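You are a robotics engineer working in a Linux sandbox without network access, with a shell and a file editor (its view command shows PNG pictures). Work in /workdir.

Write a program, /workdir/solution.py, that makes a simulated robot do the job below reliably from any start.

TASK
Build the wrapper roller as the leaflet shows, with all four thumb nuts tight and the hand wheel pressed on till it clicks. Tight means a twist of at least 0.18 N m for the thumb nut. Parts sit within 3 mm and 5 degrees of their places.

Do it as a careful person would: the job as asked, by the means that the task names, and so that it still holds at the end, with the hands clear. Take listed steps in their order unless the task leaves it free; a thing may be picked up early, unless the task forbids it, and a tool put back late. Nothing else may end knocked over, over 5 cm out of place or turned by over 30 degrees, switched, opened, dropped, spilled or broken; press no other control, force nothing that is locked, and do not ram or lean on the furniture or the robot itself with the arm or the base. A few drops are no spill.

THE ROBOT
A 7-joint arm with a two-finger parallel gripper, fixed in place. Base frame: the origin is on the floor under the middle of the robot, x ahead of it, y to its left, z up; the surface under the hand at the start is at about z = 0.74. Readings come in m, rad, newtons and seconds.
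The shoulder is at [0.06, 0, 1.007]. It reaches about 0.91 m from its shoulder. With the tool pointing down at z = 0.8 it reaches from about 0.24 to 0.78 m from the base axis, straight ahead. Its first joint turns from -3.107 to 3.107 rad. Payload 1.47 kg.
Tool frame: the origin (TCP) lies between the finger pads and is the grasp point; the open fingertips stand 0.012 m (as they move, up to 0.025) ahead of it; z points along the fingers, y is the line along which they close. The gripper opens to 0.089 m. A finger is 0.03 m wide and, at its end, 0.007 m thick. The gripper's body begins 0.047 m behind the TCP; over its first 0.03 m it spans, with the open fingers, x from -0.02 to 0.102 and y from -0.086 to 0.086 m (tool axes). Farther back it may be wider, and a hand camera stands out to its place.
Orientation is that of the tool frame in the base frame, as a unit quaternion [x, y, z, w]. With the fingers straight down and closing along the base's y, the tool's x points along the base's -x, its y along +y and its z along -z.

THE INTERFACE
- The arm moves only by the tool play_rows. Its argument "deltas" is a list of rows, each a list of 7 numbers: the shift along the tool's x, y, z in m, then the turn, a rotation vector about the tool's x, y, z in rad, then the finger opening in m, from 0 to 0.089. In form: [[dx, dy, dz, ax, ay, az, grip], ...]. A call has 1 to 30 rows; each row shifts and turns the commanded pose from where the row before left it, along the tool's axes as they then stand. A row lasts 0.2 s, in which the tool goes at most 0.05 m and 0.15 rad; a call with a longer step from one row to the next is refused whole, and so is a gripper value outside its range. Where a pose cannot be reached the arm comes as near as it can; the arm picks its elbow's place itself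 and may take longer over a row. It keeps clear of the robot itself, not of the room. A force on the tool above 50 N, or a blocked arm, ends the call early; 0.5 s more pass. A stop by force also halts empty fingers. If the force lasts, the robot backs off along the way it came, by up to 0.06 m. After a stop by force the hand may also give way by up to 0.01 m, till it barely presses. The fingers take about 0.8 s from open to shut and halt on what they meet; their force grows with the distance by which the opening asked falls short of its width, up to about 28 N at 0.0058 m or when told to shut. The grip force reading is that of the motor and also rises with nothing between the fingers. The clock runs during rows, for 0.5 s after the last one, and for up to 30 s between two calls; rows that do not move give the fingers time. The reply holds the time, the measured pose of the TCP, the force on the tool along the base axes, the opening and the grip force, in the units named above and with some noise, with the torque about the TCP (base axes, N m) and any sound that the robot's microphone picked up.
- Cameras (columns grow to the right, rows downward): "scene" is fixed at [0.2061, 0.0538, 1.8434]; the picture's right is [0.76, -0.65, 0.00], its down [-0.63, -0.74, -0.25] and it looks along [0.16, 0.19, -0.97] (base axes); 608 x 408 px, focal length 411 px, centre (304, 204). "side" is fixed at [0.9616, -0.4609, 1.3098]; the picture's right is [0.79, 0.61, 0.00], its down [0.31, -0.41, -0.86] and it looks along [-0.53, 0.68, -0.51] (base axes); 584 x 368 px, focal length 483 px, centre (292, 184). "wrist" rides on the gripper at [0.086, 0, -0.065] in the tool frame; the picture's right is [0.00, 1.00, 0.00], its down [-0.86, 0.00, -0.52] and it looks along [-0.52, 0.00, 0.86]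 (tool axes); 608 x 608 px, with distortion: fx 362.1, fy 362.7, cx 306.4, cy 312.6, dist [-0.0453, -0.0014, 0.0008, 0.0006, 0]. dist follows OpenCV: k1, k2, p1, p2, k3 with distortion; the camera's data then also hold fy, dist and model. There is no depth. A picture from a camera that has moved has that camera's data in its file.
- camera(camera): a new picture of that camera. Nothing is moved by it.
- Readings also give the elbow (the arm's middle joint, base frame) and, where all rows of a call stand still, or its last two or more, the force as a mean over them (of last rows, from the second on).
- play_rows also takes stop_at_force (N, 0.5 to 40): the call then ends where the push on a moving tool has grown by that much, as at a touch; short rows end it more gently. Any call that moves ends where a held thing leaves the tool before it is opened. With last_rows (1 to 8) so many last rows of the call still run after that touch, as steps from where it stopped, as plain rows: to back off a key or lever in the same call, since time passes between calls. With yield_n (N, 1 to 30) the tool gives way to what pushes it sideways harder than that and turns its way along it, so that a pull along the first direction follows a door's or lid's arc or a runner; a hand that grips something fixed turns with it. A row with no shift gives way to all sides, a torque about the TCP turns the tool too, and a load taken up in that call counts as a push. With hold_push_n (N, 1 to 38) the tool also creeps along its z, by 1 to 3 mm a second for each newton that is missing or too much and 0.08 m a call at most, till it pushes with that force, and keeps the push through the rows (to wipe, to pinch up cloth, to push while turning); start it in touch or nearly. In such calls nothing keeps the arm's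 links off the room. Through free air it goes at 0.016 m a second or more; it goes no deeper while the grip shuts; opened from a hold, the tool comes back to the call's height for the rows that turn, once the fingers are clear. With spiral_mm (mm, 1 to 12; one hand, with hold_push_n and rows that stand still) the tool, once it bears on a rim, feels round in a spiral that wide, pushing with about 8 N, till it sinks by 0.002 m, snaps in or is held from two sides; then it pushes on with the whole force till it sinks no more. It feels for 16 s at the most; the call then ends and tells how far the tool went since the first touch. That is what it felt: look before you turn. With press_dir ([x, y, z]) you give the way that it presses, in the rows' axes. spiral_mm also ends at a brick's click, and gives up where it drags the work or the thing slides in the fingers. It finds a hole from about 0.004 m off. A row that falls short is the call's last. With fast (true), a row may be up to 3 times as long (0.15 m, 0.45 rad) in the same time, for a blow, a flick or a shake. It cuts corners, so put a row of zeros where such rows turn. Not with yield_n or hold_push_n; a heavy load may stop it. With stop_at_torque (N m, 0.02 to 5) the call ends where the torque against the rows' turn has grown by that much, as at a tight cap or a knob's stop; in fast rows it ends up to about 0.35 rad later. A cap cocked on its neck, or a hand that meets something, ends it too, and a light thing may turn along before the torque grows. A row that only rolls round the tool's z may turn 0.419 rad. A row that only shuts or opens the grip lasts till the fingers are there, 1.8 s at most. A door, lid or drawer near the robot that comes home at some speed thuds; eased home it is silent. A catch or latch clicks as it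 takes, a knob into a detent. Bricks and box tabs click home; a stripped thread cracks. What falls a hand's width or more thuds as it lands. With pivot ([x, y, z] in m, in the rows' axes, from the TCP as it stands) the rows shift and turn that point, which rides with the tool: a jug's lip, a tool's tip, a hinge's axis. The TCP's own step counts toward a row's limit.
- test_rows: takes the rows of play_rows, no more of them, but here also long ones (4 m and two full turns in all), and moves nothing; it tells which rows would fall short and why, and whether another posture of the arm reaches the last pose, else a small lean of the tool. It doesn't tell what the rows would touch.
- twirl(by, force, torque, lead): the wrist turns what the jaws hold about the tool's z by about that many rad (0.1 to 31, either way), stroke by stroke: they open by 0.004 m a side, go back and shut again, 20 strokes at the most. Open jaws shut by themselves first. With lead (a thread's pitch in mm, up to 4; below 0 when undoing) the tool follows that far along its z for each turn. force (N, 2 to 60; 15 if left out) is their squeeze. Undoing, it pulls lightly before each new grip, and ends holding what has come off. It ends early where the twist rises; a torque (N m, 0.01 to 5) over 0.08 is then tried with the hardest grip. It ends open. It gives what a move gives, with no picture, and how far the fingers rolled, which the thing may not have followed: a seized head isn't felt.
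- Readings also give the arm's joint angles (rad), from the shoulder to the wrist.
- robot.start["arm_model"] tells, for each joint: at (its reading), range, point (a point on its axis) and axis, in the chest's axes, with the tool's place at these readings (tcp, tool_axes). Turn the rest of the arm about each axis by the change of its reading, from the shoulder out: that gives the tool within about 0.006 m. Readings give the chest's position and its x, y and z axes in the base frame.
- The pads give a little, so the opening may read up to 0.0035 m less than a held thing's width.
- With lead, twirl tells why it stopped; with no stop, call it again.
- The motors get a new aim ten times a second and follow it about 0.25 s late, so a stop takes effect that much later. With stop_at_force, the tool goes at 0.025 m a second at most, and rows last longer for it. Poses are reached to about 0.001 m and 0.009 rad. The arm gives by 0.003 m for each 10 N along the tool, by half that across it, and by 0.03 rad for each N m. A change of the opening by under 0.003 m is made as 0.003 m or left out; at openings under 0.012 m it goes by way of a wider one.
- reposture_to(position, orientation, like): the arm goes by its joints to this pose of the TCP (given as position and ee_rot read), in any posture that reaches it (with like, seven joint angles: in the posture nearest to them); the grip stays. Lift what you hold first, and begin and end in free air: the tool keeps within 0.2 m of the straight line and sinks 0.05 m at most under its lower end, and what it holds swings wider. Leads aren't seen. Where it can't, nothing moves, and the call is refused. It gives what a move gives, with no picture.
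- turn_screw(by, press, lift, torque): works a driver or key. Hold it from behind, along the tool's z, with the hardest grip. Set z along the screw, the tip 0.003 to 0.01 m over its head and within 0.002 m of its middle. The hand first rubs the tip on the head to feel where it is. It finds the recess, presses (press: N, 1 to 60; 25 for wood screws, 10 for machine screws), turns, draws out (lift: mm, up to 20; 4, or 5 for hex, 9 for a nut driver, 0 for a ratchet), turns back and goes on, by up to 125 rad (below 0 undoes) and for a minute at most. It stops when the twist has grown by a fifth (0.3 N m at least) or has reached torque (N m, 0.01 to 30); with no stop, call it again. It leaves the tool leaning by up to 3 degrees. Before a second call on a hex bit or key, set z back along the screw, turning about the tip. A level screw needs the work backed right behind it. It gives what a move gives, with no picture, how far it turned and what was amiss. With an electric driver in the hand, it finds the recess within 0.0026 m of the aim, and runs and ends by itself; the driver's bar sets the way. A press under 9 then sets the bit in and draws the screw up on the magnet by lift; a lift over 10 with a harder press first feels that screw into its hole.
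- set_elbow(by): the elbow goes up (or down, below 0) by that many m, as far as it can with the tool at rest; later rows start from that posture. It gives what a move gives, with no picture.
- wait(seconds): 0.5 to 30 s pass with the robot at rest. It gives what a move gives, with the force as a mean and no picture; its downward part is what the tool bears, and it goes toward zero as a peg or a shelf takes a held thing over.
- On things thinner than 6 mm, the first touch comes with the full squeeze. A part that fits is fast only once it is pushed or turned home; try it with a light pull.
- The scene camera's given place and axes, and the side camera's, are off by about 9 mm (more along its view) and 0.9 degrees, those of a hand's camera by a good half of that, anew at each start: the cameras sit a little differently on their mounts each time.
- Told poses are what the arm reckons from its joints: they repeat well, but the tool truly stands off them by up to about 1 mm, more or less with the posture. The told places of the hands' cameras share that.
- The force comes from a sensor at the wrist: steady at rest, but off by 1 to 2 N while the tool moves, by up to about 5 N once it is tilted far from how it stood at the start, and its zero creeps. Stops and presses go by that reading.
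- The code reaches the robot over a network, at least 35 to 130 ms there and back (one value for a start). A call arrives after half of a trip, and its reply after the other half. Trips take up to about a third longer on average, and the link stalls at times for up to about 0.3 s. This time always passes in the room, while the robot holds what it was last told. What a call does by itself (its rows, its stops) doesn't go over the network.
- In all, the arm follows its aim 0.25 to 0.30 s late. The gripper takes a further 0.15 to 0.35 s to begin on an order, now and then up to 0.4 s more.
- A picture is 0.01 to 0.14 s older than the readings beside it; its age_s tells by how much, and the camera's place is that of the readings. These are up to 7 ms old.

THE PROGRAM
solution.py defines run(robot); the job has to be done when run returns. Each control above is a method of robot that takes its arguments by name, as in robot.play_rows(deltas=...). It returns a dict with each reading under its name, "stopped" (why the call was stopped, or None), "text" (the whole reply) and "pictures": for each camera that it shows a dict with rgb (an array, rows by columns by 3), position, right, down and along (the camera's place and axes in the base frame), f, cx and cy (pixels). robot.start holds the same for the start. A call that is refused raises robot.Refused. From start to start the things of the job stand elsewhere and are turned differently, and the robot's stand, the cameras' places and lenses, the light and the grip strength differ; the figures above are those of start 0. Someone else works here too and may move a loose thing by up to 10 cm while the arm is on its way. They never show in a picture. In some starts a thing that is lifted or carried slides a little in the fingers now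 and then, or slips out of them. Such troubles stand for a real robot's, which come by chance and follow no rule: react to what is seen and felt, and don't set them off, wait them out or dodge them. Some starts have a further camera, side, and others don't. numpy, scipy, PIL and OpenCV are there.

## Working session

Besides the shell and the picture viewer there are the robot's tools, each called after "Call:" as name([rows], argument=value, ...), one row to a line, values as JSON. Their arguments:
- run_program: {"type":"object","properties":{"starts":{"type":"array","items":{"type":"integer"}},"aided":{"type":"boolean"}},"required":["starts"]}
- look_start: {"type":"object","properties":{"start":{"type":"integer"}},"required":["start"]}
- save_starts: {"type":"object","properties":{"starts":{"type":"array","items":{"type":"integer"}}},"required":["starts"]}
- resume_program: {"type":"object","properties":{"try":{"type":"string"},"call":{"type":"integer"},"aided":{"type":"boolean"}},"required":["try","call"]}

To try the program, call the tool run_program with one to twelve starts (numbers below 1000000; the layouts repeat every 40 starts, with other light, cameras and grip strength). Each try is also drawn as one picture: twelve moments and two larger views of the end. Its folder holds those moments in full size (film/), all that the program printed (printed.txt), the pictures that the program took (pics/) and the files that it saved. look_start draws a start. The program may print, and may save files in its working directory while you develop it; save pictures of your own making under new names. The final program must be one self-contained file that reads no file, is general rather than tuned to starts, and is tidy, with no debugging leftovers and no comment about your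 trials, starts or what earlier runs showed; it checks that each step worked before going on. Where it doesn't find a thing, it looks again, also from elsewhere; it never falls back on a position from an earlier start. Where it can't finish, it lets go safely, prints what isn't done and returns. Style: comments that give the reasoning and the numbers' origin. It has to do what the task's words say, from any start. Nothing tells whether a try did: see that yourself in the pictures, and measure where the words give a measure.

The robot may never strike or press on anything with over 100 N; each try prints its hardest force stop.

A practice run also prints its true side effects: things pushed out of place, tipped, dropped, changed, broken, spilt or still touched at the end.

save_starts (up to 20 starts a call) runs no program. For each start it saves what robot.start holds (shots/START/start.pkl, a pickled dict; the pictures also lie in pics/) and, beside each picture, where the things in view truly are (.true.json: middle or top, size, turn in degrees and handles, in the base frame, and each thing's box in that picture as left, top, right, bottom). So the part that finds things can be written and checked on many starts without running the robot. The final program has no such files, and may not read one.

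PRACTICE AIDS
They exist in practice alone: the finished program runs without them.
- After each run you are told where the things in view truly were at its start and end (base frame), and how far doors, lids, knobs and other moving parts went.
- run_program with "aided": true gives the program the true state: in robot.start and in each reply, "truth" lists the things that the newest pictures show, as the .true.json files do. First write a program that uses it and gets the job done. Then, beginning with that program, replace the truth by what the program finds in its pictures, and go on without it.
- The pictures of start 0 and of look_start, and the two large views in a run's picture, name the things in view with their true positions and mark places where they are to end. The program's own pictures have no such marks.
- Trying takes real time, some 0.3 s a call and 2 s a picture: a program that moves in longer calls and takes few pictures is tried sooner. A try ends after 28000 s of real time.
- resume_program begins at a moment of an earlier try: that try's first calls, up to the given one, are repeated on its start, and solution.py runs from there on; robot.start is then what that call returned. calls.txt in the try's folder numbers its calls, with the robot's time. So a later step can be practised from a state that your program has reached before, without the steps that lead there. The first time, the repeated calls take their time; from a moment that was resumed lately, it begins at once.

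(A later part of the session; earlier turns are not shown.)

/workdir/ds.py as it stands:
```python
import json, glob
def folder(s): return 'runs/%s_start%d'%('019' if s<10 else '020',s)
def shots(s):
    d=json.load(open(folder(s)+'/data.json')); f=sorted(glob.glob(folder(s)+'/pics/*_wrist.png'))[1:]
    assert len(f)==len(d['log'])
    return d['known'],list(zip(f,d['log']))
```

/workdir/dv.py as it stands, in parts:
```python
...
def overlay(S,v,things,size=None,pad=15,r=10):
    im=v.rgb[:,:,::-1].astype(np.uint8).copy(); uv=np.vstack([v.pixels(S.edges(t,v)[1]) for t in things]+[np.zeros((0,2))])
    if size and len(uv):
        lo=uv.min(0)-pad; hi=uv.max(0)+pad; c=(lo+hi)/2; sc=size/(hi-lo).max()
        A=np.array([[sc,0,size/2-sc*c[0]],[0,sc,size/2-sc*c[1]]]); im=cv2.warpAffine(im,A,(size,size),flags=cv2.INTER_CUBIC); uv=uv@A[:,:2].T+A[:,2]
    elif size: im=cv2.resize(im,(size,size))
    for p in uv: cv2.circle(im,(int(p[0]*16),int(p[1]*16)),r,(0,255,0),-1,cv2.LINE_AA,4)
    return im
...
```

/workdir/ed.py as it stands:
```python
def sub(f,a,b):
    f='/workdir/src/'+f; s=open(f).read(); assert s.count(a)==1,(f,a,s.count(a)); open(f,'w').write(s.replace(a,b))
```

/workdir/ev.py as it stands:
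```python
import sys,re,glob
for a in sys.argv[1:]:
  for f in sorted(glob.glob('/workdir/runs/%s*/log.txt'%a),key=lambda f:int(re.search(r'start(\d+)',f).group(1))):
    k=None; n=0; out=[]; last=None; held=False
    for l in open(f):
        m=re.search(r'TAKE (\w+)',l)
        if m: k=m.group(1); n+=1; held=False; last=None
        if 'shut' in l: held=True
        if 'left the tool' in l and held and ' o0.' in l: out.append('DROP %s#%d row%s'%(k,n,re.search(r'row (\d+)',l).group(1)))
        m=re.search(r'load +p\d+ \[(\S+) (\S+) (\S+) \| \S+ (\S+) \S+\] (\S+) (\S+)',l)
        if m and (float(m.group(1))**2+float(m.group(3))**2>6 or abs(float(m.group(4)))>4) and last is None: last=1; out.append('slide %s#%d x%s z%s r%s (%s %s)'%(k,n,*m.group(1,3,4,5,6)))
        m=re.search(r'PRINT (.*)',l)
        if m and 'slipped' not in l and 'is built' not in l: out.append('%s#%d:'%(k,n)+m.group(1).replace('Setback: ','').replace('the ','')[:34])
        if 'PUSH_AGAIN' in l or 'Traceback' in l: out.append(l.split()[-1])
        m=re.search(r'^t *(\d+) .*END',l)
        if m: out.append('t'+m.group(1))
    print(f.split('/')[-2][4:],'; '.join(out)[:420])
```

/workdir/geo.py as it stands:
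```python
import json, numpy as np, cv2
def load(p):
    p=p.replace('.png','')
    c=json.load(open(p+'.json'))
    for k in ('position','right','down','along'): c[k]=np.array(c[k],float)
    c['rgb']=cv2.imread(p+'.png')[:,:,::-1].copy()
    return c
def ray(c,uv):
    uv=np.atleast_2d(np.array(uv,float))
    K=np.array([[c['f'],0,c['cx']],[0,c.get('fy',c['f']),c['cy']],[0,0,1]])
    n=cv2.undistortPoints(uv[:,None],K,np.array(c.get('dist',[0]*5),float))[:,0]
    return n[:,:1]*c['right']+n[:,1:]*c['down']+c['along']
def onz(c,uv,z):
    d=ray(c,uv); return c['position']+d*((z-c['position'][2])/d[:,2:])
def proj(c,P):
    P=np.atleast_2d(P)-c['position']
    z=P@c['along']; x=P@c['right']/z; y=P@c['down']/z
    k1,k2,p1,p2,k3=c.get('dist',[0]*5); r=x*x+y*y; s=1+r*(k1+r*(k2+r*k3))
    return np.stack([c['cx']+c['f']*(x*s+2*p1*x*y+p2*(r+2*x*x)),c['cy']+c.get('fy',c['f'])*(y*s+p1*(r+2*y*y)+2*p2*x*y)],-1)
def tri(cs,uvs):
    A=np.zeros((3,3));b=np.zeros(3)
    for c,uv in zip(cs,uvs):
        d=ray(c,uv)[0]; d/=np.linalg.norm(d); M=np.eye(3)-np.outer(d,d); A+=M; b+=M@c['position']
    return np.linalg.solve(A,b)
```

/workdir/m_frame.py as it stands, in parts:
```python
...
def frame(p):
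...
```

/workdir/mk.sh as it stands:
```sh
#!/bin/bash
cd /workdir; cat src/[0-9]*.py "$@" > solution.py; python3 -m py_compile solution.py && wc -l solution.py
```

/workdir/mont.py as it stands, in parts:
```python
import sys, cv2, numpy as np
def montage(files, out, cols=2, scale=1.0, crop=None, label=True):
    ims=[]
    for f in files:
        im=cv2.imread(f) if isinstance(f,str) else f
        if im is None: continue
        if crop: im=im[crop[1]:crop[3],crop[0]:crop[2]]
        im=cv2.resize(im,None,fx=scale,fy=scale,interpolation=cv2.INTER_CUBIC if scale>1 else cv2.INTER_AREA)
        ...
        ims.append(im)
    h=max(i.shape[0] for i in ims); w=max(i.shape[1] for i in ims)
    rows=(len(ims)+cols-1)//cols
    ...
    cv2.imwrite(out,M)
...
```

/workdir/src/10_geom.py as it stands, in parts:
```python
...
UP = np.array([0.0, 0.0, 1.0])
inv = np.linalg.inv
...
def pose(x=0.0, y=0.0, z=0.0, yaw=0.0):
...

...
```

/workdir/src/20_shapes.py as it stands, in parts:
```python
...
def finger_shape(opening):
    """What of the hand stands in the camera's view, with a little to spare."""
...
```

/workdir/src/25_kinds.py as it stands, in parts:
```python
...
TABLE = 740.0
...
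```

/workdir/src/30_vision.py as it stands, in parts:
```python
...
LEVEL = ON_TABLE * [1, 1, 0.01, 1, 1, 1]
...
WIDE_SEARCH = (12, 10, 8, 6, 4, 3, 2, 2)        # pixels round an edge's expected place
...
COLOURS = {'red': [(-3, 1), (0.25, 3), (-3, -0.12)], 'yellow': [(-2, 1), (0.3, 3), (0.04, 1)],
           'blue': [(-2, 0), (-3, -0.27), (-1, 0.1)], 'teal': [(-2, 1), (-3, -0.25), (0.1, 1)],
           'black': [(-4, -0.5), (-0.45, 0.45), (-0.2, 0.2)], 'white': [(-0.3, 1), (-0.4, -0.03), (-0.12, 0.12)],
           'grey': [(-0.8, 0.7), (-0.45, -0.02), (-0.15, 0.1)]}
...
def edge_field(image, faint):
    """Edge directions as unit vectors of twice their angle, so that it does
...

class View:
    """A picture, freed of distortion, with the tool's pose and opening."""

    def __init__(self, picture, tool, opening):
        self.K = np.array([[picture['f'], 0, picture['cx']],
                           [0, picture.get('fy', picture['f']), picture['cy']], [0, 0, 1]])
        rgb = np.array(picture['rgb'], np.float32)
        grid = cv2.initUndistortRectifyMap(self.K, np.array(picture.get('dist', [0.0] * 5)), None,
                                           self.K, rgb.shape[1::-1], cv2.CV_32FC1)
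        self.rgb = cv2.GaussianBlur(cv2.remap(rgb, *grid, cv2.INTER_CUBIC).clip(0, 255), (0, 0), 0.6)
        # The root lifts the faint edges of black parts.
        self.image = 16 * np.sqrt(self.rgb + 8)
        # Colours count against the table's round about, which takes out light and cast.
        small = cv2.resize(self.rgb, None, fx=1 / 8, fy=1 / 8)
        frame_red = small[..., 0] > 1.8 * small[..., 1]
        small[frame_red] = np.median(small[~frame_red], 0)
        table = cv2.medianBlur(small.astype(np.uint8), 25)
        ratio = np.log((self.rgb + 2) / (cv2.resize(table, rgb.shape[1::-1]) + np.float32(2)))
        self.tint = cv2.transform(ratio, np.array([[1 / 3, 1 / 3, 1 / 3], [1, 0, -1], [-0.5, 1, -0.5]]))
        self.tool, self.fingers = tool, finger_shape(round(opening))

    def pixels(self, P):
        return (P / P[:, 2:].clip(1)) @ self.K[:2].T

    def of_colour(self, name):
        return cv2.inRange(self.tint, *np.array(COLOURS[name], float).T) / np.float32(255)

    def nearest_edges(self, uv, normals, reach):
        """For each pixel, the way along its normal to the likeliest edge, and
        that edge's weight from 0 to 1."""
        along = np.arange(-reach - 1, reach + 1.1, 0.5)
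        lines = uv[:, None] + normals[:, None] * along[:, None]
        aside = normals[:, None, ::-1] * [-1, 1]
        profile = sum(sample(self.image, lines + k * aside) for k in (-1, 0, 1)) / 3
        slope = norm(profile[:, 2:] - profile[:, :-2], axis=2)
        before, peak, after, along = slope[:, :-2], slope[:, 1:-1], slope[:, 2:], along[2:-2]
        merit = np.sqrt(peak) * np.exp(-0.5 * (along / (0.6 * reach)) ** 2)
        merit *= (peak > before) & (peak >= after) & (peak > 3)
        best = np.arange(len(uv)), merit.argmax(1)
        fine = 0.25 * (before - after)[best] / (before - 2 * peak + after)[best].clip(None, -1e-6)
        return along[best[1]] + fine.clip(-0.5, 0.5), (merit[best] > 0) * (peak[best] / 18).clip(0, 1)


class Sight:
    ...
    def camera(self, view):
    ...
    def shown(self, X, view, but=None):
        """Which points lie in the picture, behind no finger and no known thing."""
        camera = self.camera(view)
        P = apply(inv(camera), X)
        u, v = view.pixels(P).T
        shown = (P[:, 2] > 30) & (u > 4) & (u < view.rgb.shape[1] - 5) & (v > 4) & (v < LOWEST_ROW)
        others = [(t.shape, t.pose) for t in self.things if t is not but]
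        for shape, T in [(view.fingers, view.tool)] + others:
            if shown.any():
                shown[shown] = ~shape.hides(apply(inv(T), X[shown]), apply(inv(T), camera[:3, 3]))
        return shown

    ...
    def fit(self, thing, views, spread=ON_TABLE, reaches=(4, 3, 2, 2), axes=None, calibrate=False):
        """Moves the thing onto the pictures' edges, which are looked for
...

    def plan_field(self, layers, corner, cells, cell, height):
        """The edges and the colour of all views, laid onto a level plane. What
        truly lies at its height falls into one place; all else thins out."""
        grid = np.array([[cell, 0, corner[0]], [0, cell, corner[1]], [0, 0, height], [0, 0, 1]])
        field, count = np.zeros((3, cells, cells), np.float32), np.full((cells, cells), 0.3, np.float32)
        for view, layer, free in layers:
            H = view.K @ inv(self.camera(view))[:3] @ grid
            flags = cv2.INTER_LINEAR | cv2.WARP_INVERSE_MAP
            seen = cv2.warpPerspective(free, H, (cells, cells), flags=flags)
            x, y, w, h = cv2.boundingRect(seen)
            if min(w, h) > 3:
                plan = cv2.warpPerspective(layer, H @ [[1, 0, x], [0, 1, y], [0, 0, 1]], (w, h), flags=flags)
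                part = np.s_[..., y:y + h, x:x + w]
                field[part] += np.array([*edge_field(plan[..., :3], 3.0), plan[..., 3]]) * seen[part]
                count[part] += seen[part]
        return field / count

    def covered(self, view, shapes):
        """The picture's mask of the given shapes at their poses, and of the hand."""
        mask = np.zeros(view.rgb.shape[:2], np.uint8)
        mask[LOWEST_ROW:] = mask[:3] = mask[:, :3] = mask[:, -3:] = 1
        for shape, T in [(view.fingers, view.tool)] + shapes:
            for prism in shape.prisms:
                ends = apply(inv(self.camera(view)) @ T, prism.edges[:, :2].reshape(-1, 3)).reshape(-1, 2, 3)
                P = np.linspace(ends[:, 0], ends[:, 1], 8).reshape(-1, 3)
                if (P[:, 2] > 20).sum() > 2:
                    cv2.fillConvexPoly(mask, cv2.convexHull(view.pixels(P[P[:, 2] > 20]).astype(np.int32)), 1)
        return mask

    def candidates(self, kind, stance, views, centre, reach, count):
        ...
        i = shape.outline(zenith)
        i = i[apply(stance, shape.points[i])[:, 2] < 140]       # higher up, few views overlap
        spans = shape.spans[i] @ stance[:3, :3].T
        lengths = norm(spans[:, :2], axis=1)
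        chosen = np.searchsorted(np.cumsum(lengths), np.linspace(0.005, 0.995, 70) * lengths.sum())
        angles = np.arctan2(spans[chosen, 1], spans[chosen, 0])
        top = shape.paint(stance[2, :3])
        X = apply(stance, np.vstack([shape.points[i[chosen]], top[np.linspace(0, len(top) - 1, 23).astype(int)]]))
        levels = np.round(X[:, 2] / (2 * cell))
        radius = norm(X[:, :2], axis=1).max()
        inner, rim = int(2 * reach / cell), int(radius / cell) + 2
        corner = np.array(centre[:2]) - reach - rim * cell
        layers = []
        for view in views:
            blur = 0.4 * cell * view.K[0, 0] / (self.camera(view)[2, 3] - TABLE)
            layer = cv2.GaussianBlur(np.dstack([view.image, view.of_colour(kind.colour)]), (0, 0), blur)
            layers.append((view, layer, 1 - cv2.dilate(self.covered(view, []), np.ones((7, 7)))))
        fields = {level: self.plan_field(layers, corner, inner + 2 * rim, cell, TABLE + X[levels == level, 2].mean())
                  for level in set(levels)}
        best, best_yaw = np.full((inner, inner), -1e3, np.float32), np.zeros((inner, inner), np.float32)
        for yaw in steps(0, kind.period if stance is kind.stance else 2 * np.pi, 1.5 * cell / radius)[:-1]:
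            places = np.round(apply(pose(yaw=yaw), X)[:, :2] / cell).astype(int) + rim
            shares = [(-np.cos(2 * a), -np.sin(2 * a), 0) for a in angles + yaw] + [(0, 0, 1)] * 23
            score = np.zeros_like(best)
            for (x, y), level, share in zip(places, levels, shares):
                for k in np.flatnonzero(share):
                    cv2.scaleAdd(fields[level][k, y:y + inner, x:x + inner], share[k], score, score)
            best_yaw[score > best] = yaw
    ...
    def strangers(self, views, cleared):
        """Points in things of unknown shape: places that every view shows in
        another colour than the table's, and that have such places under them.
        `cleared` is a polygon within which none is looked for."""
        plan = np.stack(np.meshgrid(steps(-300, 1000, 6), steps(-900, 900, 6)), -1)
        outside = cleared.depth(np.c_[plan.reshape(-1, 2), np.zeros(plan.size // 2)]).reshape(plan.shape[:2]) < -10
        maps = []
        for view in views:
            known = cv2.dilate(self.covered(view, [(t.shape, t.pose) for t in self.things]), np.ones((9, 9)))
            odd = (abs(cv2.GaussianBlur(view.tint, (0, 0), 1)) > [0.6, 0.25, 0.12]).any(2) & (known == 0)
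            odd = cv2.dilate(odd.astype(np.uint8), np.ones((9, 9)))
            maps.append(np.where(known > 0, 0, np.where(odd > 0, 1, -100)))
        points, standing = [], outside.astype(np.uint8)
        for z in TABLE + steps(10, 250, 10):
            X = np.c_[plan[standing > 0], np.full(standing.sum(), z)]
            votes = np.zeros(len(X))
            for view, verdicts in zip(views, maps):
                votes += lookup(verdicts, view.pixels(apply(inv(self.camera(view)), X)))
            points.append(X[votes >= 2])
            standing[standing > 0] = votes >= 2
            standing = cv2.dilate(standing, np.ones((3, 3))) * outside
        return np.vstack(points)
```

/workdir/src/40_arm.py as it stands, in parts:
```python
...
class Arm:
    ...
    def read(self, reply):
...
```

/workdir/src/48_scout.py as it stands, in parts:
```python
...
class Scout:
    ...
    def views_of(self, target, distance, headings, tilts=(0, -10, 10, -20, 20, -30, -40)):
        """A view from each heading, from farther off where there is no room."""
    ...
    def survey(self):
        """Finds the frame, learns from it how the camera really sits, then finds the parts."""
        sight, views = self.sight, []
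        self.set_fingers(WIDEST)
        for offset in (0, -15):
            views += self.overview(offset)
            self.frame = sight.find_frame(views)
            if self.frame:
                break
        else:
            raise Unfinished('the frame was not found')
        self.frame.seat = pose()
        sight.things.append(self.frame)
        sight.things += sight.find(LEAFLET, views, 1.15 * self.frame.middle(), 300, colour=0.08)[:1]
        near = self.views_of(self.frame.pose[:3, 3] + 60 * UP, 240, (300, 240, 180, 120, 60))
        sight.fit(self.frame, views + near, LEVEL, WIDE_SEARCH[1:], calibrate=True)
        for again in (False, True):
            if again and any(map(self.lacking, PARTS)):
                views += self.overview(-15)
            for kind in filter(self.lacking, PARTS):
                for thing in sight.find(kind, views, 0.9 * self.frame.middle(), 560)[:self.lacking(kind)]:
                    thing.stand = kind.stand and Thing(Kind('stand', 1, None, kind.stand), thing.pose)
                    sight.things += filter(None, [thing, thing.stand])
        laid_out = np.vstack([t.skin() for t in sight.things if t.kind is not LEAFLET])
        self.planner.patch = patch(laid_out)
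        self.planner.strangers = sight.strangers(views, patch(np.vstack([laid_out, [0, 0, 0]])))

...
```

```bash
cd /workdir && export OMP_NUM_THREADS=1 OPENBLAS_NUM_THREADS=1 && grep -n 'rgb\|tint\|of_colour' src/[0-9]*.py | grep -v '^src/30_vision.py:[3-6][0-9]:' | cut -c1-170; python3 - <<'E'
from ed import sub
s=open('src/30_vision.py').read()
a=s.index("        self.rgb = cv2.GaussianBlur(cv2.remap"); b=s.index("    def nearest_edges")
s=s[:a]+'''        rgb = cv2.GaussianBlur(cv2.remap(rgb, *grid, cv2.INTER_CUBIC).clip(0, 255), (0, 0), 0.6)
        # The root lifts the faint edges of black parts.
        self.image = 16 * np.sqrt(rgb + 8)
        tint = tint_of(rgb)
        masks = {name: cv2.inRange(tint, *np.array(ranges, float).T) for name, ranges in COLOURS.items()}
        masks['any'] = (abs(cv2.GaussianBlur(tint, (0, 0), 1)) > [0.6, 0.25, 0.12]).any(2)
        self.masks = {name: np.packbits(mask, 1) for name, mask in masks.items()}
        self.tool, self.fingers = tool, finger_shape(round(opening))

    def pixels(self, P):
        return (P / P[:, 2:].clip(1)) @ self.K[:2].T

    def of_colour(self, name):
        return np.float32(np.unpackbits(self.masks[name], 1, self.image.shape[1]))

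'''+s[b:]
a=s.index("    def plan_field("); b=s.index("    def covered(")
s=s[:a]+'''    def plan_fields(self, views, colour, corner, cells, cell, heights):
        """The edges and a colour of all views, laid onto level planes. What truly
        lies at a plane's height falls into one place; all else thins out."""
        fields = np.zeros((len(heights), 4, cells, cells), np.float32)
        flags = cv2.INTER_LINEAR | cv2.WARP_INVERSE_MAP
        for view in views:
            blur = 0.4 * cell * view.K[0, 0] / (self.camera(view)[2, 3] - TABLE)
            layer = cv2.GaussianBlur(np.dstack([view.image, view.of_colour(colour)]), (0, 0), blur)
            free = 1 - cv2.dilate(self.covered(view, []), np.ones((7, 7)))
            for field, height in zip(fields, heights):
                grid = [[cell, 0, corner[0]], [0, cell, corner[1]], [0, 0, height], [0, 0, 1]]
                H = view.K @ inv(self.camera(view))[:3] @ grid
                seen = cv2.warpPerspective(free, H, (cells, cells), flags=flags)
                x, y, w, h = cv2.boundingRect(seen)
                if min(w, h) > 3:
                    plan = cv2.warpPerspective(layer, H @ [[1, 0, x], [0, 1, y], [0, 0, 1]], (w, h), flags=flags)
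                    part = np.s_[y:y + h, x:x + w]
                    for total, share in zip(field, [*edge_field(plan[..., :3], 3.0), plan[..., 3], 1]):
                        total[part] += share * seen[part]
        for field in fields:
            field[:3] /= field[3] + 0.3
        return fields

'''+s[b:]
a=s.index("        layers = []\n"); b=s.index("        best, best_yaw = ")
s=s[:a]+'''        heights = [TABLE + X[levels == level, 2].mean() for level in range(levels.max() + 1)]
        fields = self.plan_fields(views, kind.colour, corner, inner + 2 * rim, cell, heights)
'''+s[b:]
open('src/30_vision.py','w').write(s)
sub('30_vision.py',"levels = np.round(X[:, 2] / (2 * cell))","levels = np.unique(np.round(X[:, 2] / (2 * cell)), return_inverse=True)[1]")
sub('30_vision.py','''class View:
    """A picture, freed of distortion, with the tool's pose and opening."""
''','''def tint_of(rgb):
    """Colours count against the table's round about, which takes out light and cast."""
    small = cv2.resize(rgb, None, fx=1 / 8, fy=1 / 8)
    frame_red = small[..., 0] > 1.8 * small[..., 1]
    small[frame_red] = np.median(small[~frame_red], 0)
    table = cv2.resize(cv2.medianBlur(small.astype(np.uint8), 25), rgb.shape[1::-1])
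    ratio = np.log((rgb + 2) / (table + np.float32(2)))
    return cv2.transform(ratio, np.array([[1 / 3, 1 / 3, 1 / 3], [1, 0, -1], [-0.5, 1, -0.5]]))


class View:
    """A picture, freed of distortion, with the tool's pose and opening. Many are
    kept at a time, so of its colours only packed masks remain."""
''')
sub('30_vision.py',"view.rgb.shape[1] - 5","view.image.shape[1] - 5")
sub('30_vision.py',"np.zeros(view.rgb.shape[:2], np.uint8)","np.zeros(view.image.shape[:2], np.uint8)")
sub('30_vision.py','''            odd = (abs(cv2.GaussianBlur(view.tint, (0, 0), 1)) > [0.6, 0.25, 0.12]).any(2) & (known == 0)
            odd = cv2.dilate(odd.astype(np.uint8), np.ones((9, 9)))
            maps.append(np.where(known > 0, 0, np.where(odd > 0, 1, -100)))
''','''            odd = cv2.dilate(view.of_colour('any') * (known == 0), np.ones((9, 9)))
            maps.append(np.int8(np.where(known > 0, 0, np.where(odd > 0, 1, -100))))
''')
E
sed -i 's/im=v.rgb\[:,:,::-1\].astype(np.uint8).copy()/im=((v.image[:,:,::-1]\/16)**2-8).clip(0,255).astype(np.uint8).copy()/' dv.py
sed -i 's/^m(.import.)/m("import"); t0=time.time()/; $a print(time.time()-t0,[(t.kind.name[:5],t.middle().round().tolist()) for t in S.things])' t18.py; python3 t18.py
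```

```text
src/30_vision.py:98:        shown = (P[:, 2] > 30) & (u > 4) & (u < view.rgb.shape[1] - 5) & (v > 4) & (v < LOWEST_ROW)
src/30_vision.py:181:                hits += list(sample(view.of_colour(thing.kind.colour), view.pixels(apply(M, X))[None])[0])
src/30_vision.py:203:        mask = np.zeros(view.rgb.shape[:2], np.uint8)
src/30_vision.py:233:            layer = cv2.GaussianBlur(np.dstack([view.image, view.of_colour(kind.colour)]), (0, 0), blur)
src/30_vision.py:256:            v, u = np.nonzero(view.of_colour(colour)[:LOWEST_ROW])
src/30_vision.py:295:        hits = np.array([lookup(view.of_colour(kind.colour), view.pixels(apply(inv(self.camera(view)), X)))
src/30_vision.py:350:            odd = (abs(cv2.GaussianBlur(view.tint, (0, 0), 1)) > [0.6, 0.25, 0.12]).any(2) & (known == 0)
import 92 MB
views 187 MB
frame 196 MB
leaflet 211 MB
drive roller 211 MB
upper roller 211 MB
feed table 211 MB
gear guard 211 MB
hand wheel 292 MB
yoke 292 MB
brass bearing 292 MB
white bearing 292 MB
black bearing 292 MB
thumb nut 292 MB
strangers 292 MB
blobs 327 MB
100.39878153800964 [('frame', [665.0, 333.0, 809.0]), ('leafl', [820.0, 473.0, 880.0]), ('drive', [429.0, 553.0, 761.0]), ('upper', [470.0, 599.0, 761.0]), ('feed ', [872.0, 120.0, 777.0]), ('gear ', [587.0, 196.0, 789.0]), ('hand ', [731.0, 61.0, 772.0]), ('yoke', [275.0, 391.0, 750.0]), ('yoke', [619.0, 27.0, 750.0]), ('brass', [243.0, 510.0, 749.0]), ('brass', [227.0, 440.0, 749.0]), ('white', [430.0, 391.0, 755.0]), ('white', [366.0, 438.0, 755.0]), ('black', [491.0, 315.0, 754.0]), ('black', [327.0, 339.0, 754.0]), ('thumb', [754.0, 152.0, 749.0]), ('thumb', [478.0, 240.0, 749.0]), ('thumb', [523.0, 119.0, 749.0]), ('thumb', [758.0, -4.0, 749.0])]
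```

```bash
cd /workdir && python3 - <<'E'
from ed import sub
sub('48_scout.py','''        near = self.views_of(self.frame.pose[:3, 3] + 60 * UP, 240, (300, 240, 180, 120, 60))
        sight.fit(self.frame, views + near, LEVEL, WIDE_SEARCH[1:], calibrate=True)
''','''        sight.fit(self.frame, views + self.views_of(self.frame.pose[:3, 3] + 60 * UP, 240, (300, 240, 180, 120, 60)),
                  LEVEL, WIDE_SEARCH[1:], calibrate=True)
''')
E
grep -n 'def plan_fields\|def tint_of\|def paint\|colourless' src/[0-9]*.py | cut -c1-140; ./mk.sh src/x_log.py; python3 ev.py 031_start98
```

```text
src/20_shapes.py:126:    def paint(self, up):
src/30_vision.py:40:def tint_of(rgb):
src/30_vision.py:192:    def plan_fields(self, views, colour, corner, cells, cell, heights):
src/30_vision.py:283:    def find(self, kind, views, centre, reach, stances=None, colour=0.3, colourless=1.0):
src/30_vision.py:285:        first. With less than a share of their `colour`, they need the support `colourless`."""
src/30_vision.py:291:                if support > 0.4 and (support > colourless or self.colour_share(thing, views) > colour):
src/48_scout.py:113:    def take_stock(self, views, centre, reach, colourless=1.0):
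src/48_scout.py:129:                found = sight.find(kind, views, *area, stances, colourless=colourless)
src/48_scout.py:154:        for offset, colourless in ((0, 1.0), (-15, 0.53)):
src/48_scout.py:156:                self.take_stock(self.overview(offset), 0.9 * self.frame.middle(), 560, colourless)
1950 solution.py
start98 DROP brass#1 row6; slide white#5 x-0.2 z3.9 r0.5 (0.44 0.79); DROP black#9 row12; slide gear#11 x1.5 z5.6 r-1.5 (0.50 0.82); DROP yoke#13 row6; thumb#19:fingers missed thumb nut; slide thumb#21 x0.6 z0.1 r4.2 (0.54 0.71); t3640
```

Call:
run_program(starts=[57,90,91,92,93,94,95,96])

```text
start 57: the program ran to its end; ended at 3338 s after 1361 calls; force stops 0; side effects: none; picture: runs/032_start57/film.png
truly, at the start (base frame, m): red roller frame middle [0.662, 0.334, 0.809], turned -43.0 degrees; brass bearing middle [0.241, 0.51, 0.749], turned -18.0 degrees; brass bearing middle [0.225, 0.439, 0.749], turned -158.0 degrees; white bearing middle [0.364, 0.439, 0.755], turned -43.0 degrees; white bearing middle [0.427, 0.392, 0.755], turned -134.0 degrees; black bearing middle [0.325, 0.339, 0.754], turned -158.0 degrees; black bearing middle [0.489, 0.316, 0.754], turned 46.0 degrees; drive roller middle [0.427, 0.554, 0.761], turned -52.0 degrees; upper roller middle [0.468, 0.599, 0.761], turned -52.0 degrees; steel yoke middle [0.273, 0.391, 0.75], turned -26.0 degrees; steel yoke middle [0.617, 0.028, 0.75], turned -109.0 degrees; feed table middle [0.87, 0.121, 0.777], turned -119.0 degrees; teal gear guard middle [0.585, 0.197, 0.79], turned -95.0 degrees; thumb nut middle [0.752, 0.153, 0.749], turned 65.0 degrees; thumb nut middle [0.521, 0.12, 0.749], turned -11.0 degrees; thumb nut middle [0.476,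 0.241, 0.749], turned -167.0 degrees
truly, at the end (base frame, m): red roller frame middle [0.628, 0.3, 0.809], turned -42.0 degrees; brass bearing middle [0.567, 0.345, 0.789], turned -42.0 degrees; brass bearing middle [0.692, 0.229, 0.789], turned 137.0 degrees; white bearing middle [0.692, 0.229, 0.813], turned -42.0 degrees; white bearing middle [0.566, 0.344, 0.813], turned 138.0 degrees; black bearing middle [0.566, 0.344, 0.843], turned 138.0 degrees; black bearing middle [0.692, 0.229, 0.843], turned 138.0 degrees; drive roller middle [0.634, 0.282, 0.797], turned 49.0 degrees; upper roller middle [0.626, 0.29, 0.828], turned 48.0 degrees; steel yoke middle [0.567, 0.344, 0.868], turned -42.0 degrees; steel yoke middle [0.693, 0.229, 0.868], turned -43.0 degrees; feed table middle [0.665, 0.325, 0.791], turned 138.0 degrees; teal gear guard middle [0.546, 0.364, 0.804], turned -43.0 degrees; thumb nut middle [0.674, 0.209, 0.875], turned 4.0 degrees; thumb nut middle [0.548, 0.323, 0.875], turned -6.0 degrees; thumb nut middle [0.586, 0.365, 0.875], turned -171.0 degrees
Setback: the fingers missed the white bearing
The wrapper roller is built.

start 90: the program did not end by itself; ended at 227 s after 208 calls; force stops 0; side effects: none; picture: runs/032_start90/film.png
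truly, at the start (base frame, m): red roller frame middle [0.62, 0.294, 0.809], turned 134.0 degrees; brass bearing middle [0.183, 0.488, 0.749], turned -120.0 degrees; brass bearing middle [0.264, 0.483, 0.749], turned -82.0 degrees; white bearing middle [0.39, 0.325, 0.755], turned -119.0 degrees; white bearing middle [0.519, 0.417, 0.755], turned -68.0 degrees; black bearing middle [0.472, 0.135, 0.754], turned -90.0 degrees; black bearing middle [0.329, 0.444, 0.754], turned -20.0 degrees; drive roller middle [0.385, 0.494, 0.761], turned -43.0 degrees; upper roller middle [0.417, 0.546, 0.761], turned -43.0 degrees; steel yoke middle [0.575, 0.141, 0.75], turned -37.0 degrees; steel yoke middle [0.348, 0.364, 0.75], turned -40.0 degrees; feed table middle [0.849, 0.098, 0.777], turned -167.0 degrees; teal gear guard middle [0.648, 0.073, 0.79], turned -157.0 degrees; thumb nut middle [0.776, 0.167, 0.749], turned -10.0 degrees; thumb nut middle [0.679, 0.122, 0.749], turned 107.0 degrees; thumb nut middle [0.564, 0.025, 0.749], turned 177.0 degrees
truly, at the end (base frame, m): red roller frame middle [0.62, 0.294, 0.809], turned 134.0 degrees; brass bearing middle [0.183, 0.488, 0.749], turned -120.0 degrees; brass bearing middle [0.264, 0.483, 0.749], turned -82.0 degrees; white bearing middle [0.39, 0.325, 0.755], turned -119.0 degrees; white bearing middle [0.519, 0.417, 0.755], turned -68.0 degrees; black bearing middle [0.472, 0.135, 0.754], turned -90.0 degrees; black bearing middle [0.329, 0.444, 0.754], turned -20.0 degrees; drive roller middle [0.385, 0.494, 0.761], turned -43.0 degrees; upper roller middle [0.417, 0.546, 0.761], turned -43.0 degrees; steel yoke middle [0.575, 0.141, 0.75], turned -37.0 degrees; steel yoke middle [0.348, 0.364, 0.75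], turned -40.0 degrees; feed table middle [0.849, 0.098, 0.777], turned -167.0 degrees; teal gear guard middle [0.648, 0.073, 0.79], turned -157.0 degrees; thumb nut middle [0.776, 0.167, 0.749], turned -10.0 degrees; thumb nut middle [0.679, 0.122, 0.749], turned 107.0 degrees; thumb nut middle [0.564, 0.025, 0.749], turned 177.0 degrees
Setback: the fingers missed the brass bearing

start 91: the program ran to its end; ended at 943 s after 496 calls; force stops 0; side effects: none; picture: runs/032_start91/film.png
truly, at the start (base frame, m): red roller frame middle [0.508, 0.367, 0.809], turned -45.0 degrees; brass bearing middle [0.294, 0.396, 0.749], turned 172.0 degrees; brass bearing middle [0.254, 0.326, 0.749], turned 150.0 degrees; white bearing middle [0.203, 0.367, 0.755], turned -165.0 degrees; white bearing middle [0.362, 0.352, 0.755], turned -73.0 degrees; black bearing middle [0.537, 0.135, 0.754], turned -70.0 degrees; black bearing middle [0.102, 0.47, 0.754], turned -79.0 degrees; drive roller middle [0.319, 0.582, 0.761], turned -41.0 degrees; upper roller middle [0.35, 0.635, 0.761], turned -41.0 degrees; steel yoke middle [0.203, 0.528, 0.75], turned 108.0 degrees; steel yoke middle [0.309, 0.213, 0.75], turned 30.0 degrees; feed table middle [0.777, 0.158, 0.777], turned -139.0 degrees; teal gear guard middle [0.492, 0.207, 0.79], turned 135.0 degrees; thumb nut middle [0.431, 0.18, 0.749], turned 60.0 degrees; thumb nut middle [0.617, 0.244, 0.749], turned 175.0 degrees; thumb nut middle [0.419, 0.288, 0.749], turned 2.0 degrees
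truly, at the end (base frame, m): red roller frame middle [0.508, 0.367, 0.809], turned -45.0 degrees; brass bearing middle [0.294, 0.396, 0.749], turned 172.0 degrees; brass bearing middle [0.254, 0.326, 0.749], turned 150.0 degrees; white bearing middle [0.203, 0.367, 0.755], turned -165.0 degrees; white bearing middle [0.362, 0.352, 0.755], turned -73.0 degrees; black bearing middle [0.537, 0.135, 0.754], turned -70.0 degrees; black bearing middle [0.102, 0.47, 0.754], turned -79.0 degrees; drive roller middle [0.319, 0.582, 0.761], turned -41.0 degrees; upper roller middle [0.35, 0.635, 0.761], turned -41.0 degrees; steel yoke middle [0.203, 0.528, 0.75], turned 108.0 degrees; steel yoke middle [0.309, 0.213, 0.75], turned 30.0 degrees; feed table middle [0.777, 0.158, 0.777], turned -139.0 degrees; teal gear guard middle [0.492, 0.207, 0.79], turned 135.0 degrees; thumb nut middle [0.431, 0.18, 0.749], turned 60.0 degrees; thumb nut middle [0.617, 0.244, 0.749], turned 175.0 degrees; thumb nut middle [0.419, 0.288, 0.749], turned 2.0 degrees
Setback: the brass bearing was not at its place
Setback: the brass bearing was not at its place
Setback: the brass bearing was not at its place
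Stopped: no brass bearing was found. Not done: brass bearing, brass bearing, drive roller, white bearing, white bearing, upper roller, black bearing, black bearing, gear guard, yoke, yoke, thumb nut, thumb nut, thumb nut, thumb nut, feed table, hand wheel.

start 92: the program ran to its end; ended at 2947 s after 1203 calls; force stops 0; side effects: none; picture: runs/032_start92/film.png
truly, at the start (base frame, m): red roller frame middle [0.492, 0.361, 0.809], turned 106.0 degrees; brass bearing middle [0.3, 0.441, 0.749], turned -152.0 degrees; brass bearing middle [0.169, 0.577, 0.749], turned 67.0 degrees; white bearing middle [0.249, 0.366, 0.755], turned 135.0 degrees; white bearing middle [0.151, 0.383, 0.755], turned -133.0 degrees; black bearing middle [0.396, 0.679, 0.754], turned -54.0 degrees; black bearing middle [0.041, 0.529, 0.754], turned 97.0 degrees; drive roller middle [0.247, 0.619, 0.761], turned -52.0 degrees; upper roller middle [0.288, 0.664, 0.761], turned -52.0 degrees; steel yoke middle [0.127, 0.476, 0.75], turned 108.0 degrees; steel yoke middle [0.245, 0.301, 0.75], turned -126.0 degrees; feed table middle [0.705, 0.23, 0.777], turned 25.0 degrees; teal gear guard middle [0.421, 0.17, 0.79], turned 35.0 degrees; thumb nut middle [0.307, 0.313, 0.749], turned 83.0 degrees; thumb nut middle [0.246, 0.486, 0.749], turned 145.0 degrees; thumb nut middle [0.198, 0.414, 0.749], turned -18.0 degrees
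truly, at the end (base frame, m): red roller frame middle [0.492, 0.361, 0.809], turned 105.0 degrees; brass bearing middle [0.474, 0.455, 0.789], turned 106.0 degrees; brass bearing middle [0.52, 0.29, 0.789], turned -75.0 degrees; white bearing middle [0.521, 0.29, 0.813], turned 105.0 degrees; white bearing middle [0.475, 0.455, 0.813], turned 106.0 degrees; black bearing middle [0.521, 0.29, 0.843], turned -75.0 degrees; black bearing middle [0.475, 0.455, 0.843], turned 106.0 degrees; drive roller middle [0.496, 0.378, 0.797], turned 15.0 degrees; upper roller middle [0.499, 0.368, 0.828], turned 68.0 degrees; steel yoke middle [0.52, 0.291, 0.868], turned 105.0 degrees; steel yoke middle [0.475, 0.455, 0.868], turned 105.0 degrees; feed table middle [0.448, 0.359, 0.791], turned 105.0 degrees; teal gear guard middle [0.528, 0.263, 0.804], turned 105.0 degrees; thumb nut middle [0.448, 0.447, 0.875], turned -9.0 degrees; thumb nut middle [0.493, 0.283, 0.875], turned 63.0 degrees; thumb nut middle [0.502, 0.462, 0.875], turned -116.0 degrees
Setback: the fingers missed the thumb nut
The wrapper roller is built.

start 93: the program ran to its end; ended at 3080 s after 1262 calls; force stops 0; side effects: none; picture: runs/032_start93/film.png
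truly, at the start (base frame, m): red roller frame middle [0.623, 0.273, 0.809], turned -46.0 degrees; brass bearing middle [0.303, 0.475, 0.749], turned 159.0 degrees; brass bearing middle [0.39, 0.363, 0.749], turned 151.0 degrees; white bearing middle [0.221, 0.327, 0.755], turned 57.0 degrees; white bearing middle [0.475, 0.198, 0.755], turned 101.0 degrees; black bearing middle [0.33, 0.316, 0.754], turned -99.0 degrees; black bearing middle [0.204, 0.414, 0.754], turned 171.0 degrees; drive roller middle [0.417, 0.489, 0.761], turned -40.0 degrees; upper roller middle [0.448, 0.542, 0.761], turned -40.0 degrees; steel yoke middle [0.629, 0.11, 0.75], turned -117.0 degrees; steel yoke middle [0.538, 0.091, 0.75], turned -5.0 degrees; feed table middle [0.766, 0.022, 0.777], turned -68.0 degrees; teal gear guard middle [0.803, 0.152, 0.79], turned 104.0 degrees; thumb nut middle [0.716, -0.084, 0.749], turned 1.0 degrees; thumb nut middle [0.489, 0.267, 0.749], turned 40.0 degrees; thumb nut middle [0.693, 0.121, 0.749], turned 67.0 degrees
truly, at the end (base frame, m): red roller frame middle [0.622, 0.272, 0.809], turned -46.0 degrees; brass bearing middle [0.564, 0.321, 0.789], turned 134.0 degrees; brass bearing middle [0.682, 0.198, 0.789], turned 134.0 degrees; white bearing middle [0.563, 0.32, 0.813], turned -46.0 degrees; white bearing middle [0.682, 0.198, 0.813], turned 134.0 degrees; black bearing middle [0.682, 0.198, 0.843], turned -46.0 degrees; black bearing middle [0.564, 0.32, 0.843], turned 134.0 degrees; drive roller middle [0.627, 0.255, 0.797], turned -144.0 degrees; upper roller middle [0.62, 0.261, 0.828], turned 44.0 degrees; steel yoke middle [0.564, 0.32, 0.868], turned -47.0 degrees; steel yoke middle [0.682, 0.198, 0.868], turned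 -46.0 degrees; feed table middle [0.661, 0.295, 0.791], turned -46.0 degrees; teal gear guard middle [0.545, 0.341, 0.804], turned -46.0 degrees; thumb nut middle [0.702, 0.218, 0.875], turned 8.0 degrees; thumb nut middle [0.544, 0.301, 0.875], turned -27.0 degrees; thumb nut middle [0.662, 0.179, 0.875], turned 133.0 degrees
The wrapper roller is built.

start 94: the program ran to its end; ended at 2176 s after 947 calls; force stops 0; side effects: none; picture: runs/032_start94/film.png
truly, at the start (base frame, m): red roller frame middle [0.552, 0.316, 0.809], turned -45.0 degrees; brass bearing middle [0.24, 0.331, 0.749], turned -132.0 degrees; brass bearing middle [0.065, 0.504, 0.749], turned -64.0 degrees; white bearing middle [0.104, 0.444, 0.755], turned -119.0 degrees; white bearing middle [0.108, 0.372, 0.755], turned 116.0 degrees; black bearing middle [0.217, 0.284, 0.754], turned -64.0 degrees; black bearing middle [0.17, 0.393, 0.754], turned -49.0 degrees; drive roller middle [0.301, 0.517, 0.761], turned -45.0 degrees; upper roller middle [0.336, 0.567, 0.761], turned -45.0 degrees; steel yoke middle [0.352, 0.264, 0.75], turned -120.0 degrees; steel yoke middle [0.584, 0.12, 0.75], turned 2.0 degrees; feed table middle [0.769, 0.137, 0.777], turned 167.0 degrees; teal gear guard middle [0.446, 0.094, 0.79], turned -51.0 degrees; thumb nut middle [0.491, 0.232, 0.749], turned 107.0 degrees; thumb nut middle [0.433, 0.277, 0.749], turned -46.0 degrees; thumb nut middle [0.364, 0.355, 0.749], turned 135.0 degrees
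truly, at the end (base frame, m): red roller frame middle [0.547, 0.317, 0.809], turned -44.0 degrees; brass bearing middle [0.61, 0.245, 0.789], turned 136.0 degrees; brass bearing middle [0.487, 0.362, 0.789], turned 137.0 degrees; white bearing middle [0.487, 0.363, 0.813], turned -44.0 degrees; white bearing middle [0.61, 0.245, 0.813], turned 136.0 degrees; black bearing middle [0.61, 0.245, 0.843], turned -43.0 degrees; black bearing middle [0.487, 0.363, 0.843], turned -44.0 degrees; drive roller middle [0.554, 0.298, 0.797], turned -133.0 degrees; upper roller middle [0.546, 0.307, 0.828], turned 46.0 degrees; steel yoke middle [0.487, 0.362, 0.868], turned -44.0 degrees; steel yoke middle [0.553, 0.078, 0.749], turned -158.0 degrees; feed table middle [0.769, 0.137, 0.777], turned 167.0 degrees; teal gear guard middle [0.467, 0.381, 0.804], turned -44.0 degrees; thumb nut middle [0.503, 0.163, 0.749], turned -115.0 degrees; thumb nut middle [0.399, 0.268, 0.749], turned -126.0 degrees; thumb nut middle [0.34, 0.357, 0.749], turned 119.0 degrees
Setback: the frame was not at its place
Setback: the fingers missed the yoke
Setback: a part slipped out of the fingers
Setback: the yoke was not at its place
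Stopped: no yoke can be taken. Not done: yoke, thumb nut, thumb nut, thumb nut, thumb nut, feed table, hand wheel.

start 95: the program ran to its end; ended at 1401 s after 533 calls; force stops 0; side effects: caddy post tipped; roller low0 on the floor; caddy post was pushed out of place; picture: runs/032_start95/film.png
truly, at the start (base frame, m): red roller frame middle [0.579, 0.296, 0.809], turned -45.0 degrees; brass bearing middle [0.272, 0.28, 0.749], turned -47.0 degrees; brass bearing middle [0.213, 0.449, 0.749], turned -174.0 degrees; white bearing middle [0.461, 0.19, 0.755], turned -7.0 degrees; white bearing middle [0.272, 0.354, 0.755], turned 89.0 degrees; black bearing middle [0.233, 0.317, 0.754], turned 1.0 degrees; black bearing middle [0.449, 0.088, 0.754], turned 50.0 degrees; drive roller middle [0.359, 0.492, 0.761], turned -46.0 degrees; upper roller middle [0.394, 0.542, 0.761], turned -46.0 degrees; steel yoke middle [0.583, 0.446, 0.75], turned 32.0 degrees; steel yoke middle [0.352, 0.304, 0.75], turned 18.0 degrees; feed table middle [0.765, 0.169, 0.777], turned -7.0 degrees; teal gear guard middle [0.833, 0.06, 0.79], turned -80.0 degrees; thumb nut middle [0.379, 0.381, 0.749], turned 164.0 degrees; thumb nut middle [0.597, 0.027, 0.749], turned 106.0 degrees; thumb nut middle [0.666, 0.356, 0.749], turned 54.0 degrees
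truly, at the end (base frame, m): red roller frame middle [0.579, 0.296, 0.809], turned -45.0 degrees; brass bearing middle [0.194, 0.268, 0.009], turned 43.0 degrees; brass bearing middle [0.52, 0.343, 0.789], turned 135.0 degrees; white bearing middle [0.461, 0.19, 0.755], turned -7.0 degrees; white bearing middle [0.272, 0.354, 0.755], turned 89.0 degrees; black bearing middle [0.233, 0.317, 0.754], turned 1.0 degrees; black bearing middle [0.449, 0.088, 0.754], turned 50.0 degrees; drive roller middle [0.359, 0.492, 0.761], turned -46.0 degrees; upper roller middle [0.394, 0.542, 0.761], turned -46.0 degrees; steel yoke middle [0.651, 0.09, 0.75], turned -77.0 degrees; steel yoke middle [0.352, 0.304, 0.75], turned 18.0 degrees; feed table middle [0.765, 0.169, 0.777], turned -7.0 degrees; teal gear guard middle [0.833, 0.06, 0.79], turned -80.0 degrees; thumb nut middle [0.25, 0.446, 0.749], turned -179.0 degrees; thumb nut middle [0.597, 0.027, 0.749], turned 106.0 degrees; thumb nut middle [0.368, 0.193, 0.749], turned -152.0 degrees
Setback: the fingers missed the brass bearing
Setback: a part slipped out of the fingers
Setback: the brass bearing was not at its place
Setback: the brass bearing was not at its place
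Setback: a part slipped out of the fingers
Stopped: no brass bearing can be taken. Not done: brass bearing, drive roller, white bearing, white bearing, upper roller, black bearing, black bearing, gear guard, yoke, yoke, thumb nut, thumb nut, thumb nut, thumb nut, feed table, hand wheel.

start 96: the program ran to its end; ended at 2771 s after 1111 calls; force stops 0; side effects: none; picture: runs/032_start96/film.png
truly, at the start (base frame, m): red roller frame middle [0.531, -0.155, 0.809], turned -94.0 degrees; brass bearing middle [0.322, -0.048, 0.749], turned -151.0 degrees; brass bearing middle [0.402, 0.095, 0.749], turned -171.0 degrees; white bearing middle [0.395, 0.165, 0.755], turned -106.0 degrees; white bearing middle [0.388, 0.0, 0.755], turned -175.0 degrees; black bearing middle [0.328, -0.295, 0.754], turned -8.0 degrees; black bearing middle [0.726, 0.081, 0.754], turned 6.0 degrees; drive roller middle [0.488, 0.132, 0.761], turned -90.0 degrees; upper roller middle [0.548, 0.144, 0.761], turned -90.0 degrees; steel yoke middle [0.371, -0.121, 0.75], turned -1.0 degrees; steel yoke middle [0.327, 0.039, 0.75], turned 1.0 degrees; feed table middle [0.552, -0.432, 0.777], turned 115.0 degrees; teal gear guard middle [0.358, -0.382, 0.79], turned 8.0 degrees; thumb nut middle [0.304, -0.442, 0.749], turned 43.0 degrees; thumb nut middle [0.375, -0.211, 0.749], turned -17.0 degrees; thumb nut middle [0.449, -0.338, 0.749], turned -91.0 degrees
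truly, at the end (base frame, m): red roller frame middle [0.53, -0.155, 0.809], turned -95.0 degrees; brass bearing middle [0.513, -0.249, 0.789], turned -95.0 degrees; brass bearing middle [0.528, -0.079, 0.789], turned 85.0 degrees; white bearing middle [0.527, -0.079, 0.813], turned -95.0 degrees; white bearing middle [0.513, -0.248, 0.813], turned -95.0 degrees; black bearing middle [0.513, -0.248, 0.843], turned 85.0 degrees; black bearing middle [0.528, -0.079, 0.843], turned -95.0 degrees; drive roller middle [0.519, -0.17, 0.797], turned 165.0 degrees; upper roller middle [0.521, -0.159, 0.828], turned -5.0 degrees; steel yoke middle [0.513, -0.25, 0.868], turned 85.0 degrees; steel yoke middle [0.527, -0.08, 0.868], turned -95.0 degrees; feed table middle [0.572, -0.168, 0.791], turned 85.0 degrees; teal gear guard middle [0.53, -0.051, 0.804], turned -95.0 degrees; thumb nut middle [0.486, -0.246, 0.875], turned 55.0 degrees; thumb nut middle [0.5, -0.077, 0.875], turned -9.0 degrees; thumb nut middle [0.541, -0.251, 0.875], turned -39.0 degrees
The wrapper roller is built.
```

```bash
cd /workdir && grep 'TAKE\|EXAM\|PRINT\|STOCK\|LOSE\|left the\|DRAW\|survey\|END' runs/032_start94/log.txt | cut -c1-420; grep -B6 -A3 'frame was not' runs/032_start94/log.txt | cut -c1-200; grep -h END runs/03[02]*/log.txt | tr '\n' ' '
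```

```text
t 111 c 73 survey: frame [552.6 303.2 740.0 | -0.0 -0.0 -45.2] mount [-0.8 -7.9 12.8 | 0.0 -0.3 -0.1] strangers 1540 lacking [] leaflet True
t 111 c 73 TAKE brass(64 505 749 up 0.00 0.00 1.00) RELAY hold w21 c5.4 lean 12
t 230 c125 EXAMINE p23 brass(146 537 749 up 0.00 -0.00 1.00) 0.62 
t 230 c125 TAKE brass(146 537 749 up 0.00 -0.00 1.00) final hold w21 c0.0 lean 0
t 367 c183 PRINT Setback: the frame was not at its place
t 388 c190 TAKE brass(239 331 749 up -0.00 0.00 1.00) RELAY hold w32 c6.0 lean 0
t 456 c232 EXAMINE p38 brass(265 372 749 up 0.00 -0.00 1.00) 0.63 
t 456 c232 TAKE brass(265 372 749 up 0.00 -0.00 1.00) final hold w21 c0.0 lean 0
t 556 c275 TAKE drive(300 517 761 up 0.00 -0.00 1.00) final hold w30 c0.0 lean 4
t 634 c318 TAKE white(103 444 756 up 0.00 0.00 1.00) final hold w21 c0.0 lean 0
t 709 c361 TAKE white(107 372 756 up 0.00 0.00 1.00) final hold w21 c0.0 lean 0
t 783 c406 TAKE upper(334 567 761 up 0.00 -0.00 1.00) final hold w30 c0.0 lean 4
t 858 c449 TAKE black(169 393 754 up -0.00 0.00 1.00) final hold w21 c0.0 lean 0
t 919 c487 TAKE black(216 285 754 up -0.00 0.00 1.00) final hold w21 c0.0 lean 0
t 982 c524 TAKE gear (445 95 790 up 0.00 -0.00 1.00) final hold w46 c0.0 lean 0
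t1099 c568 TAKE yoke(351 264 750 up -0.00 0.00 1.00) final hold w14 c0.0 lean 0
t1213 c605 TAKE yoke(584 121 750 up 0.00 0.00 1.00) final hold w14 c0.0 lean 0
t1254 c622 LOSE yoke(584 121 750 up 0.00 0.00 1.00) p75 0.62 
t1254 c622 PRINT Setback: the fingers missed the yoke
t1298 c644 STOCK p79 gone [] unsure ['yoke(533 84 750 up 0.00 0.00 1.00)']
t1377 c666 EXAMINE p84 yoke(533 84 750 up -0.00 0.00 1.00) 0.60 
t1377 c666 TAKE yoke(533 84 750 up -0.00 0.00 1.00) final hold w14 c0.0 lean 0
t1447 c686     stop [139.9, -171.2, 175.0] F[0.7, 0.4, -1.0] T[-0.07, 0.1, -0.05] o0.0 q7 -1.5 stopped in row 4: the held thing left the tool
t1448 c686 PRINT Setback: a part slipped out of the fingers
t1448 c686 LOSE yoke(532 84 896 up -0.00 0.01 1.00) p85 0.67 
t1479 c704 STOCK p89 gone [] unsure ['yoke(543 79 750 up -0.00 0.00 -1.00)']
t1554 c727 LOSE yoke(541 75 750 up -0.99 0.00 0.12) p94 0.40 
t1554 c727 PRINT Setback: the yoke was not at its place
t1624 c748 STOCK p98 gone [] unsure []
t1741 c797 STOCK p109 gone [] unsure ['yoke(760 313 749 up 1.00 0.00 -0.10)']
t1819 c814 EXAMINE p112 yoke(760 314 749 up 1.00 0.00 -0.10) 0.44 
t1819 c814 TAKE thumb(490 233 749 up -0.00 -0.00 1.00) RELAY hold w26 c0.0 lean 0
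t1906 c839 TAKE thumb(503 164 749 up 0.00 -0.00 1.00) RELAY hold w26 c0.0 lean 0
t1957 c863 TAKE thumb(363 356 749 up -0.00 -0.00 1.00) RELAY hold w26 c0.0 lean 0
t2010 c881 TAKE thumb(339 357 749 up 0.00 -0.00 1.00) RELAY hold w26 c0.0 lean 0
t2049 c898 TAKE thumb(432 278 749 up -0.00 0.00 1.00) RELAY hold w26 c0.0 lean 0
t2110 c921 TAKE thumb(399 268 749 up 0.00 0.00 1.00) RELAY hold w26 c0.0 lean 0
t2164 c945 PRINT Stopped: no yoke can be taken. Not done: yoke, thumb nut, thumb nut, thumb nut, thumb nut, feed table, hand wheel.
t2176 c946 END cpu 1021
t 293 c148     frame p25 [-0.1 0.0 -0.4 | 0.0 0.0 0.1] 0.75
t 293 c148     load  p25 [0.7 -0.3 1.1 | -0.0 -0.2 -0.1] 0.69 0.69 o20.8 
t 300 c151     frame p26 [-0.1 -0.0 -0.2 | -0.0 -0.0 -0.0] 0.74
t 300 c151     load  p26 [0.7 -0.3 1.1 | -0.0 -0.3 -0.1] 0.68 0.68 o20.8 
t 312 c161     stop [-84.9, -5.0, 147.0] F[-0.4, 0.2, -1.1] T[-0.06, -0.0, -0.02] o20.8 q7 -0.1 stopped in row 4: TOUCH
t 314 c161     short 69.0
t 367 c183 PRINT Setback: the frame was not at its place
t 388 c190     frame p31 [-0.2 -0.4 -0.1 | 0.0 0.0 0.1] 0.69
t 388 c190 INSPECT p31 brass n1 off 0.5 0.45 0.42 
t 388 c190 TAKE brass(239 331 749 up -0.00 0.00 1.00) RELAY hold w32 c6.0 lean 0
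t2359 c1185 END cpu 216 t2232 c1108 END cpu 232 t2442 c1261 END cpu 253 t2222 c1068 END cpu 209 t 943 c549 END cpu 685 t2530 c1276 END cpu 274 t2181 c1107 END cpu 211 t2168 c1087 END cpu 247 t3338 c1361 END cpu 528 t 943 c446 END cpu 3500 t2947 c1203 END cpu 430 t3080 c1262 END cpu 444 t2176 c946 END cpu 1021 t1400 c531 END cpu 983 t2771 c1111 END cpu 390 
```

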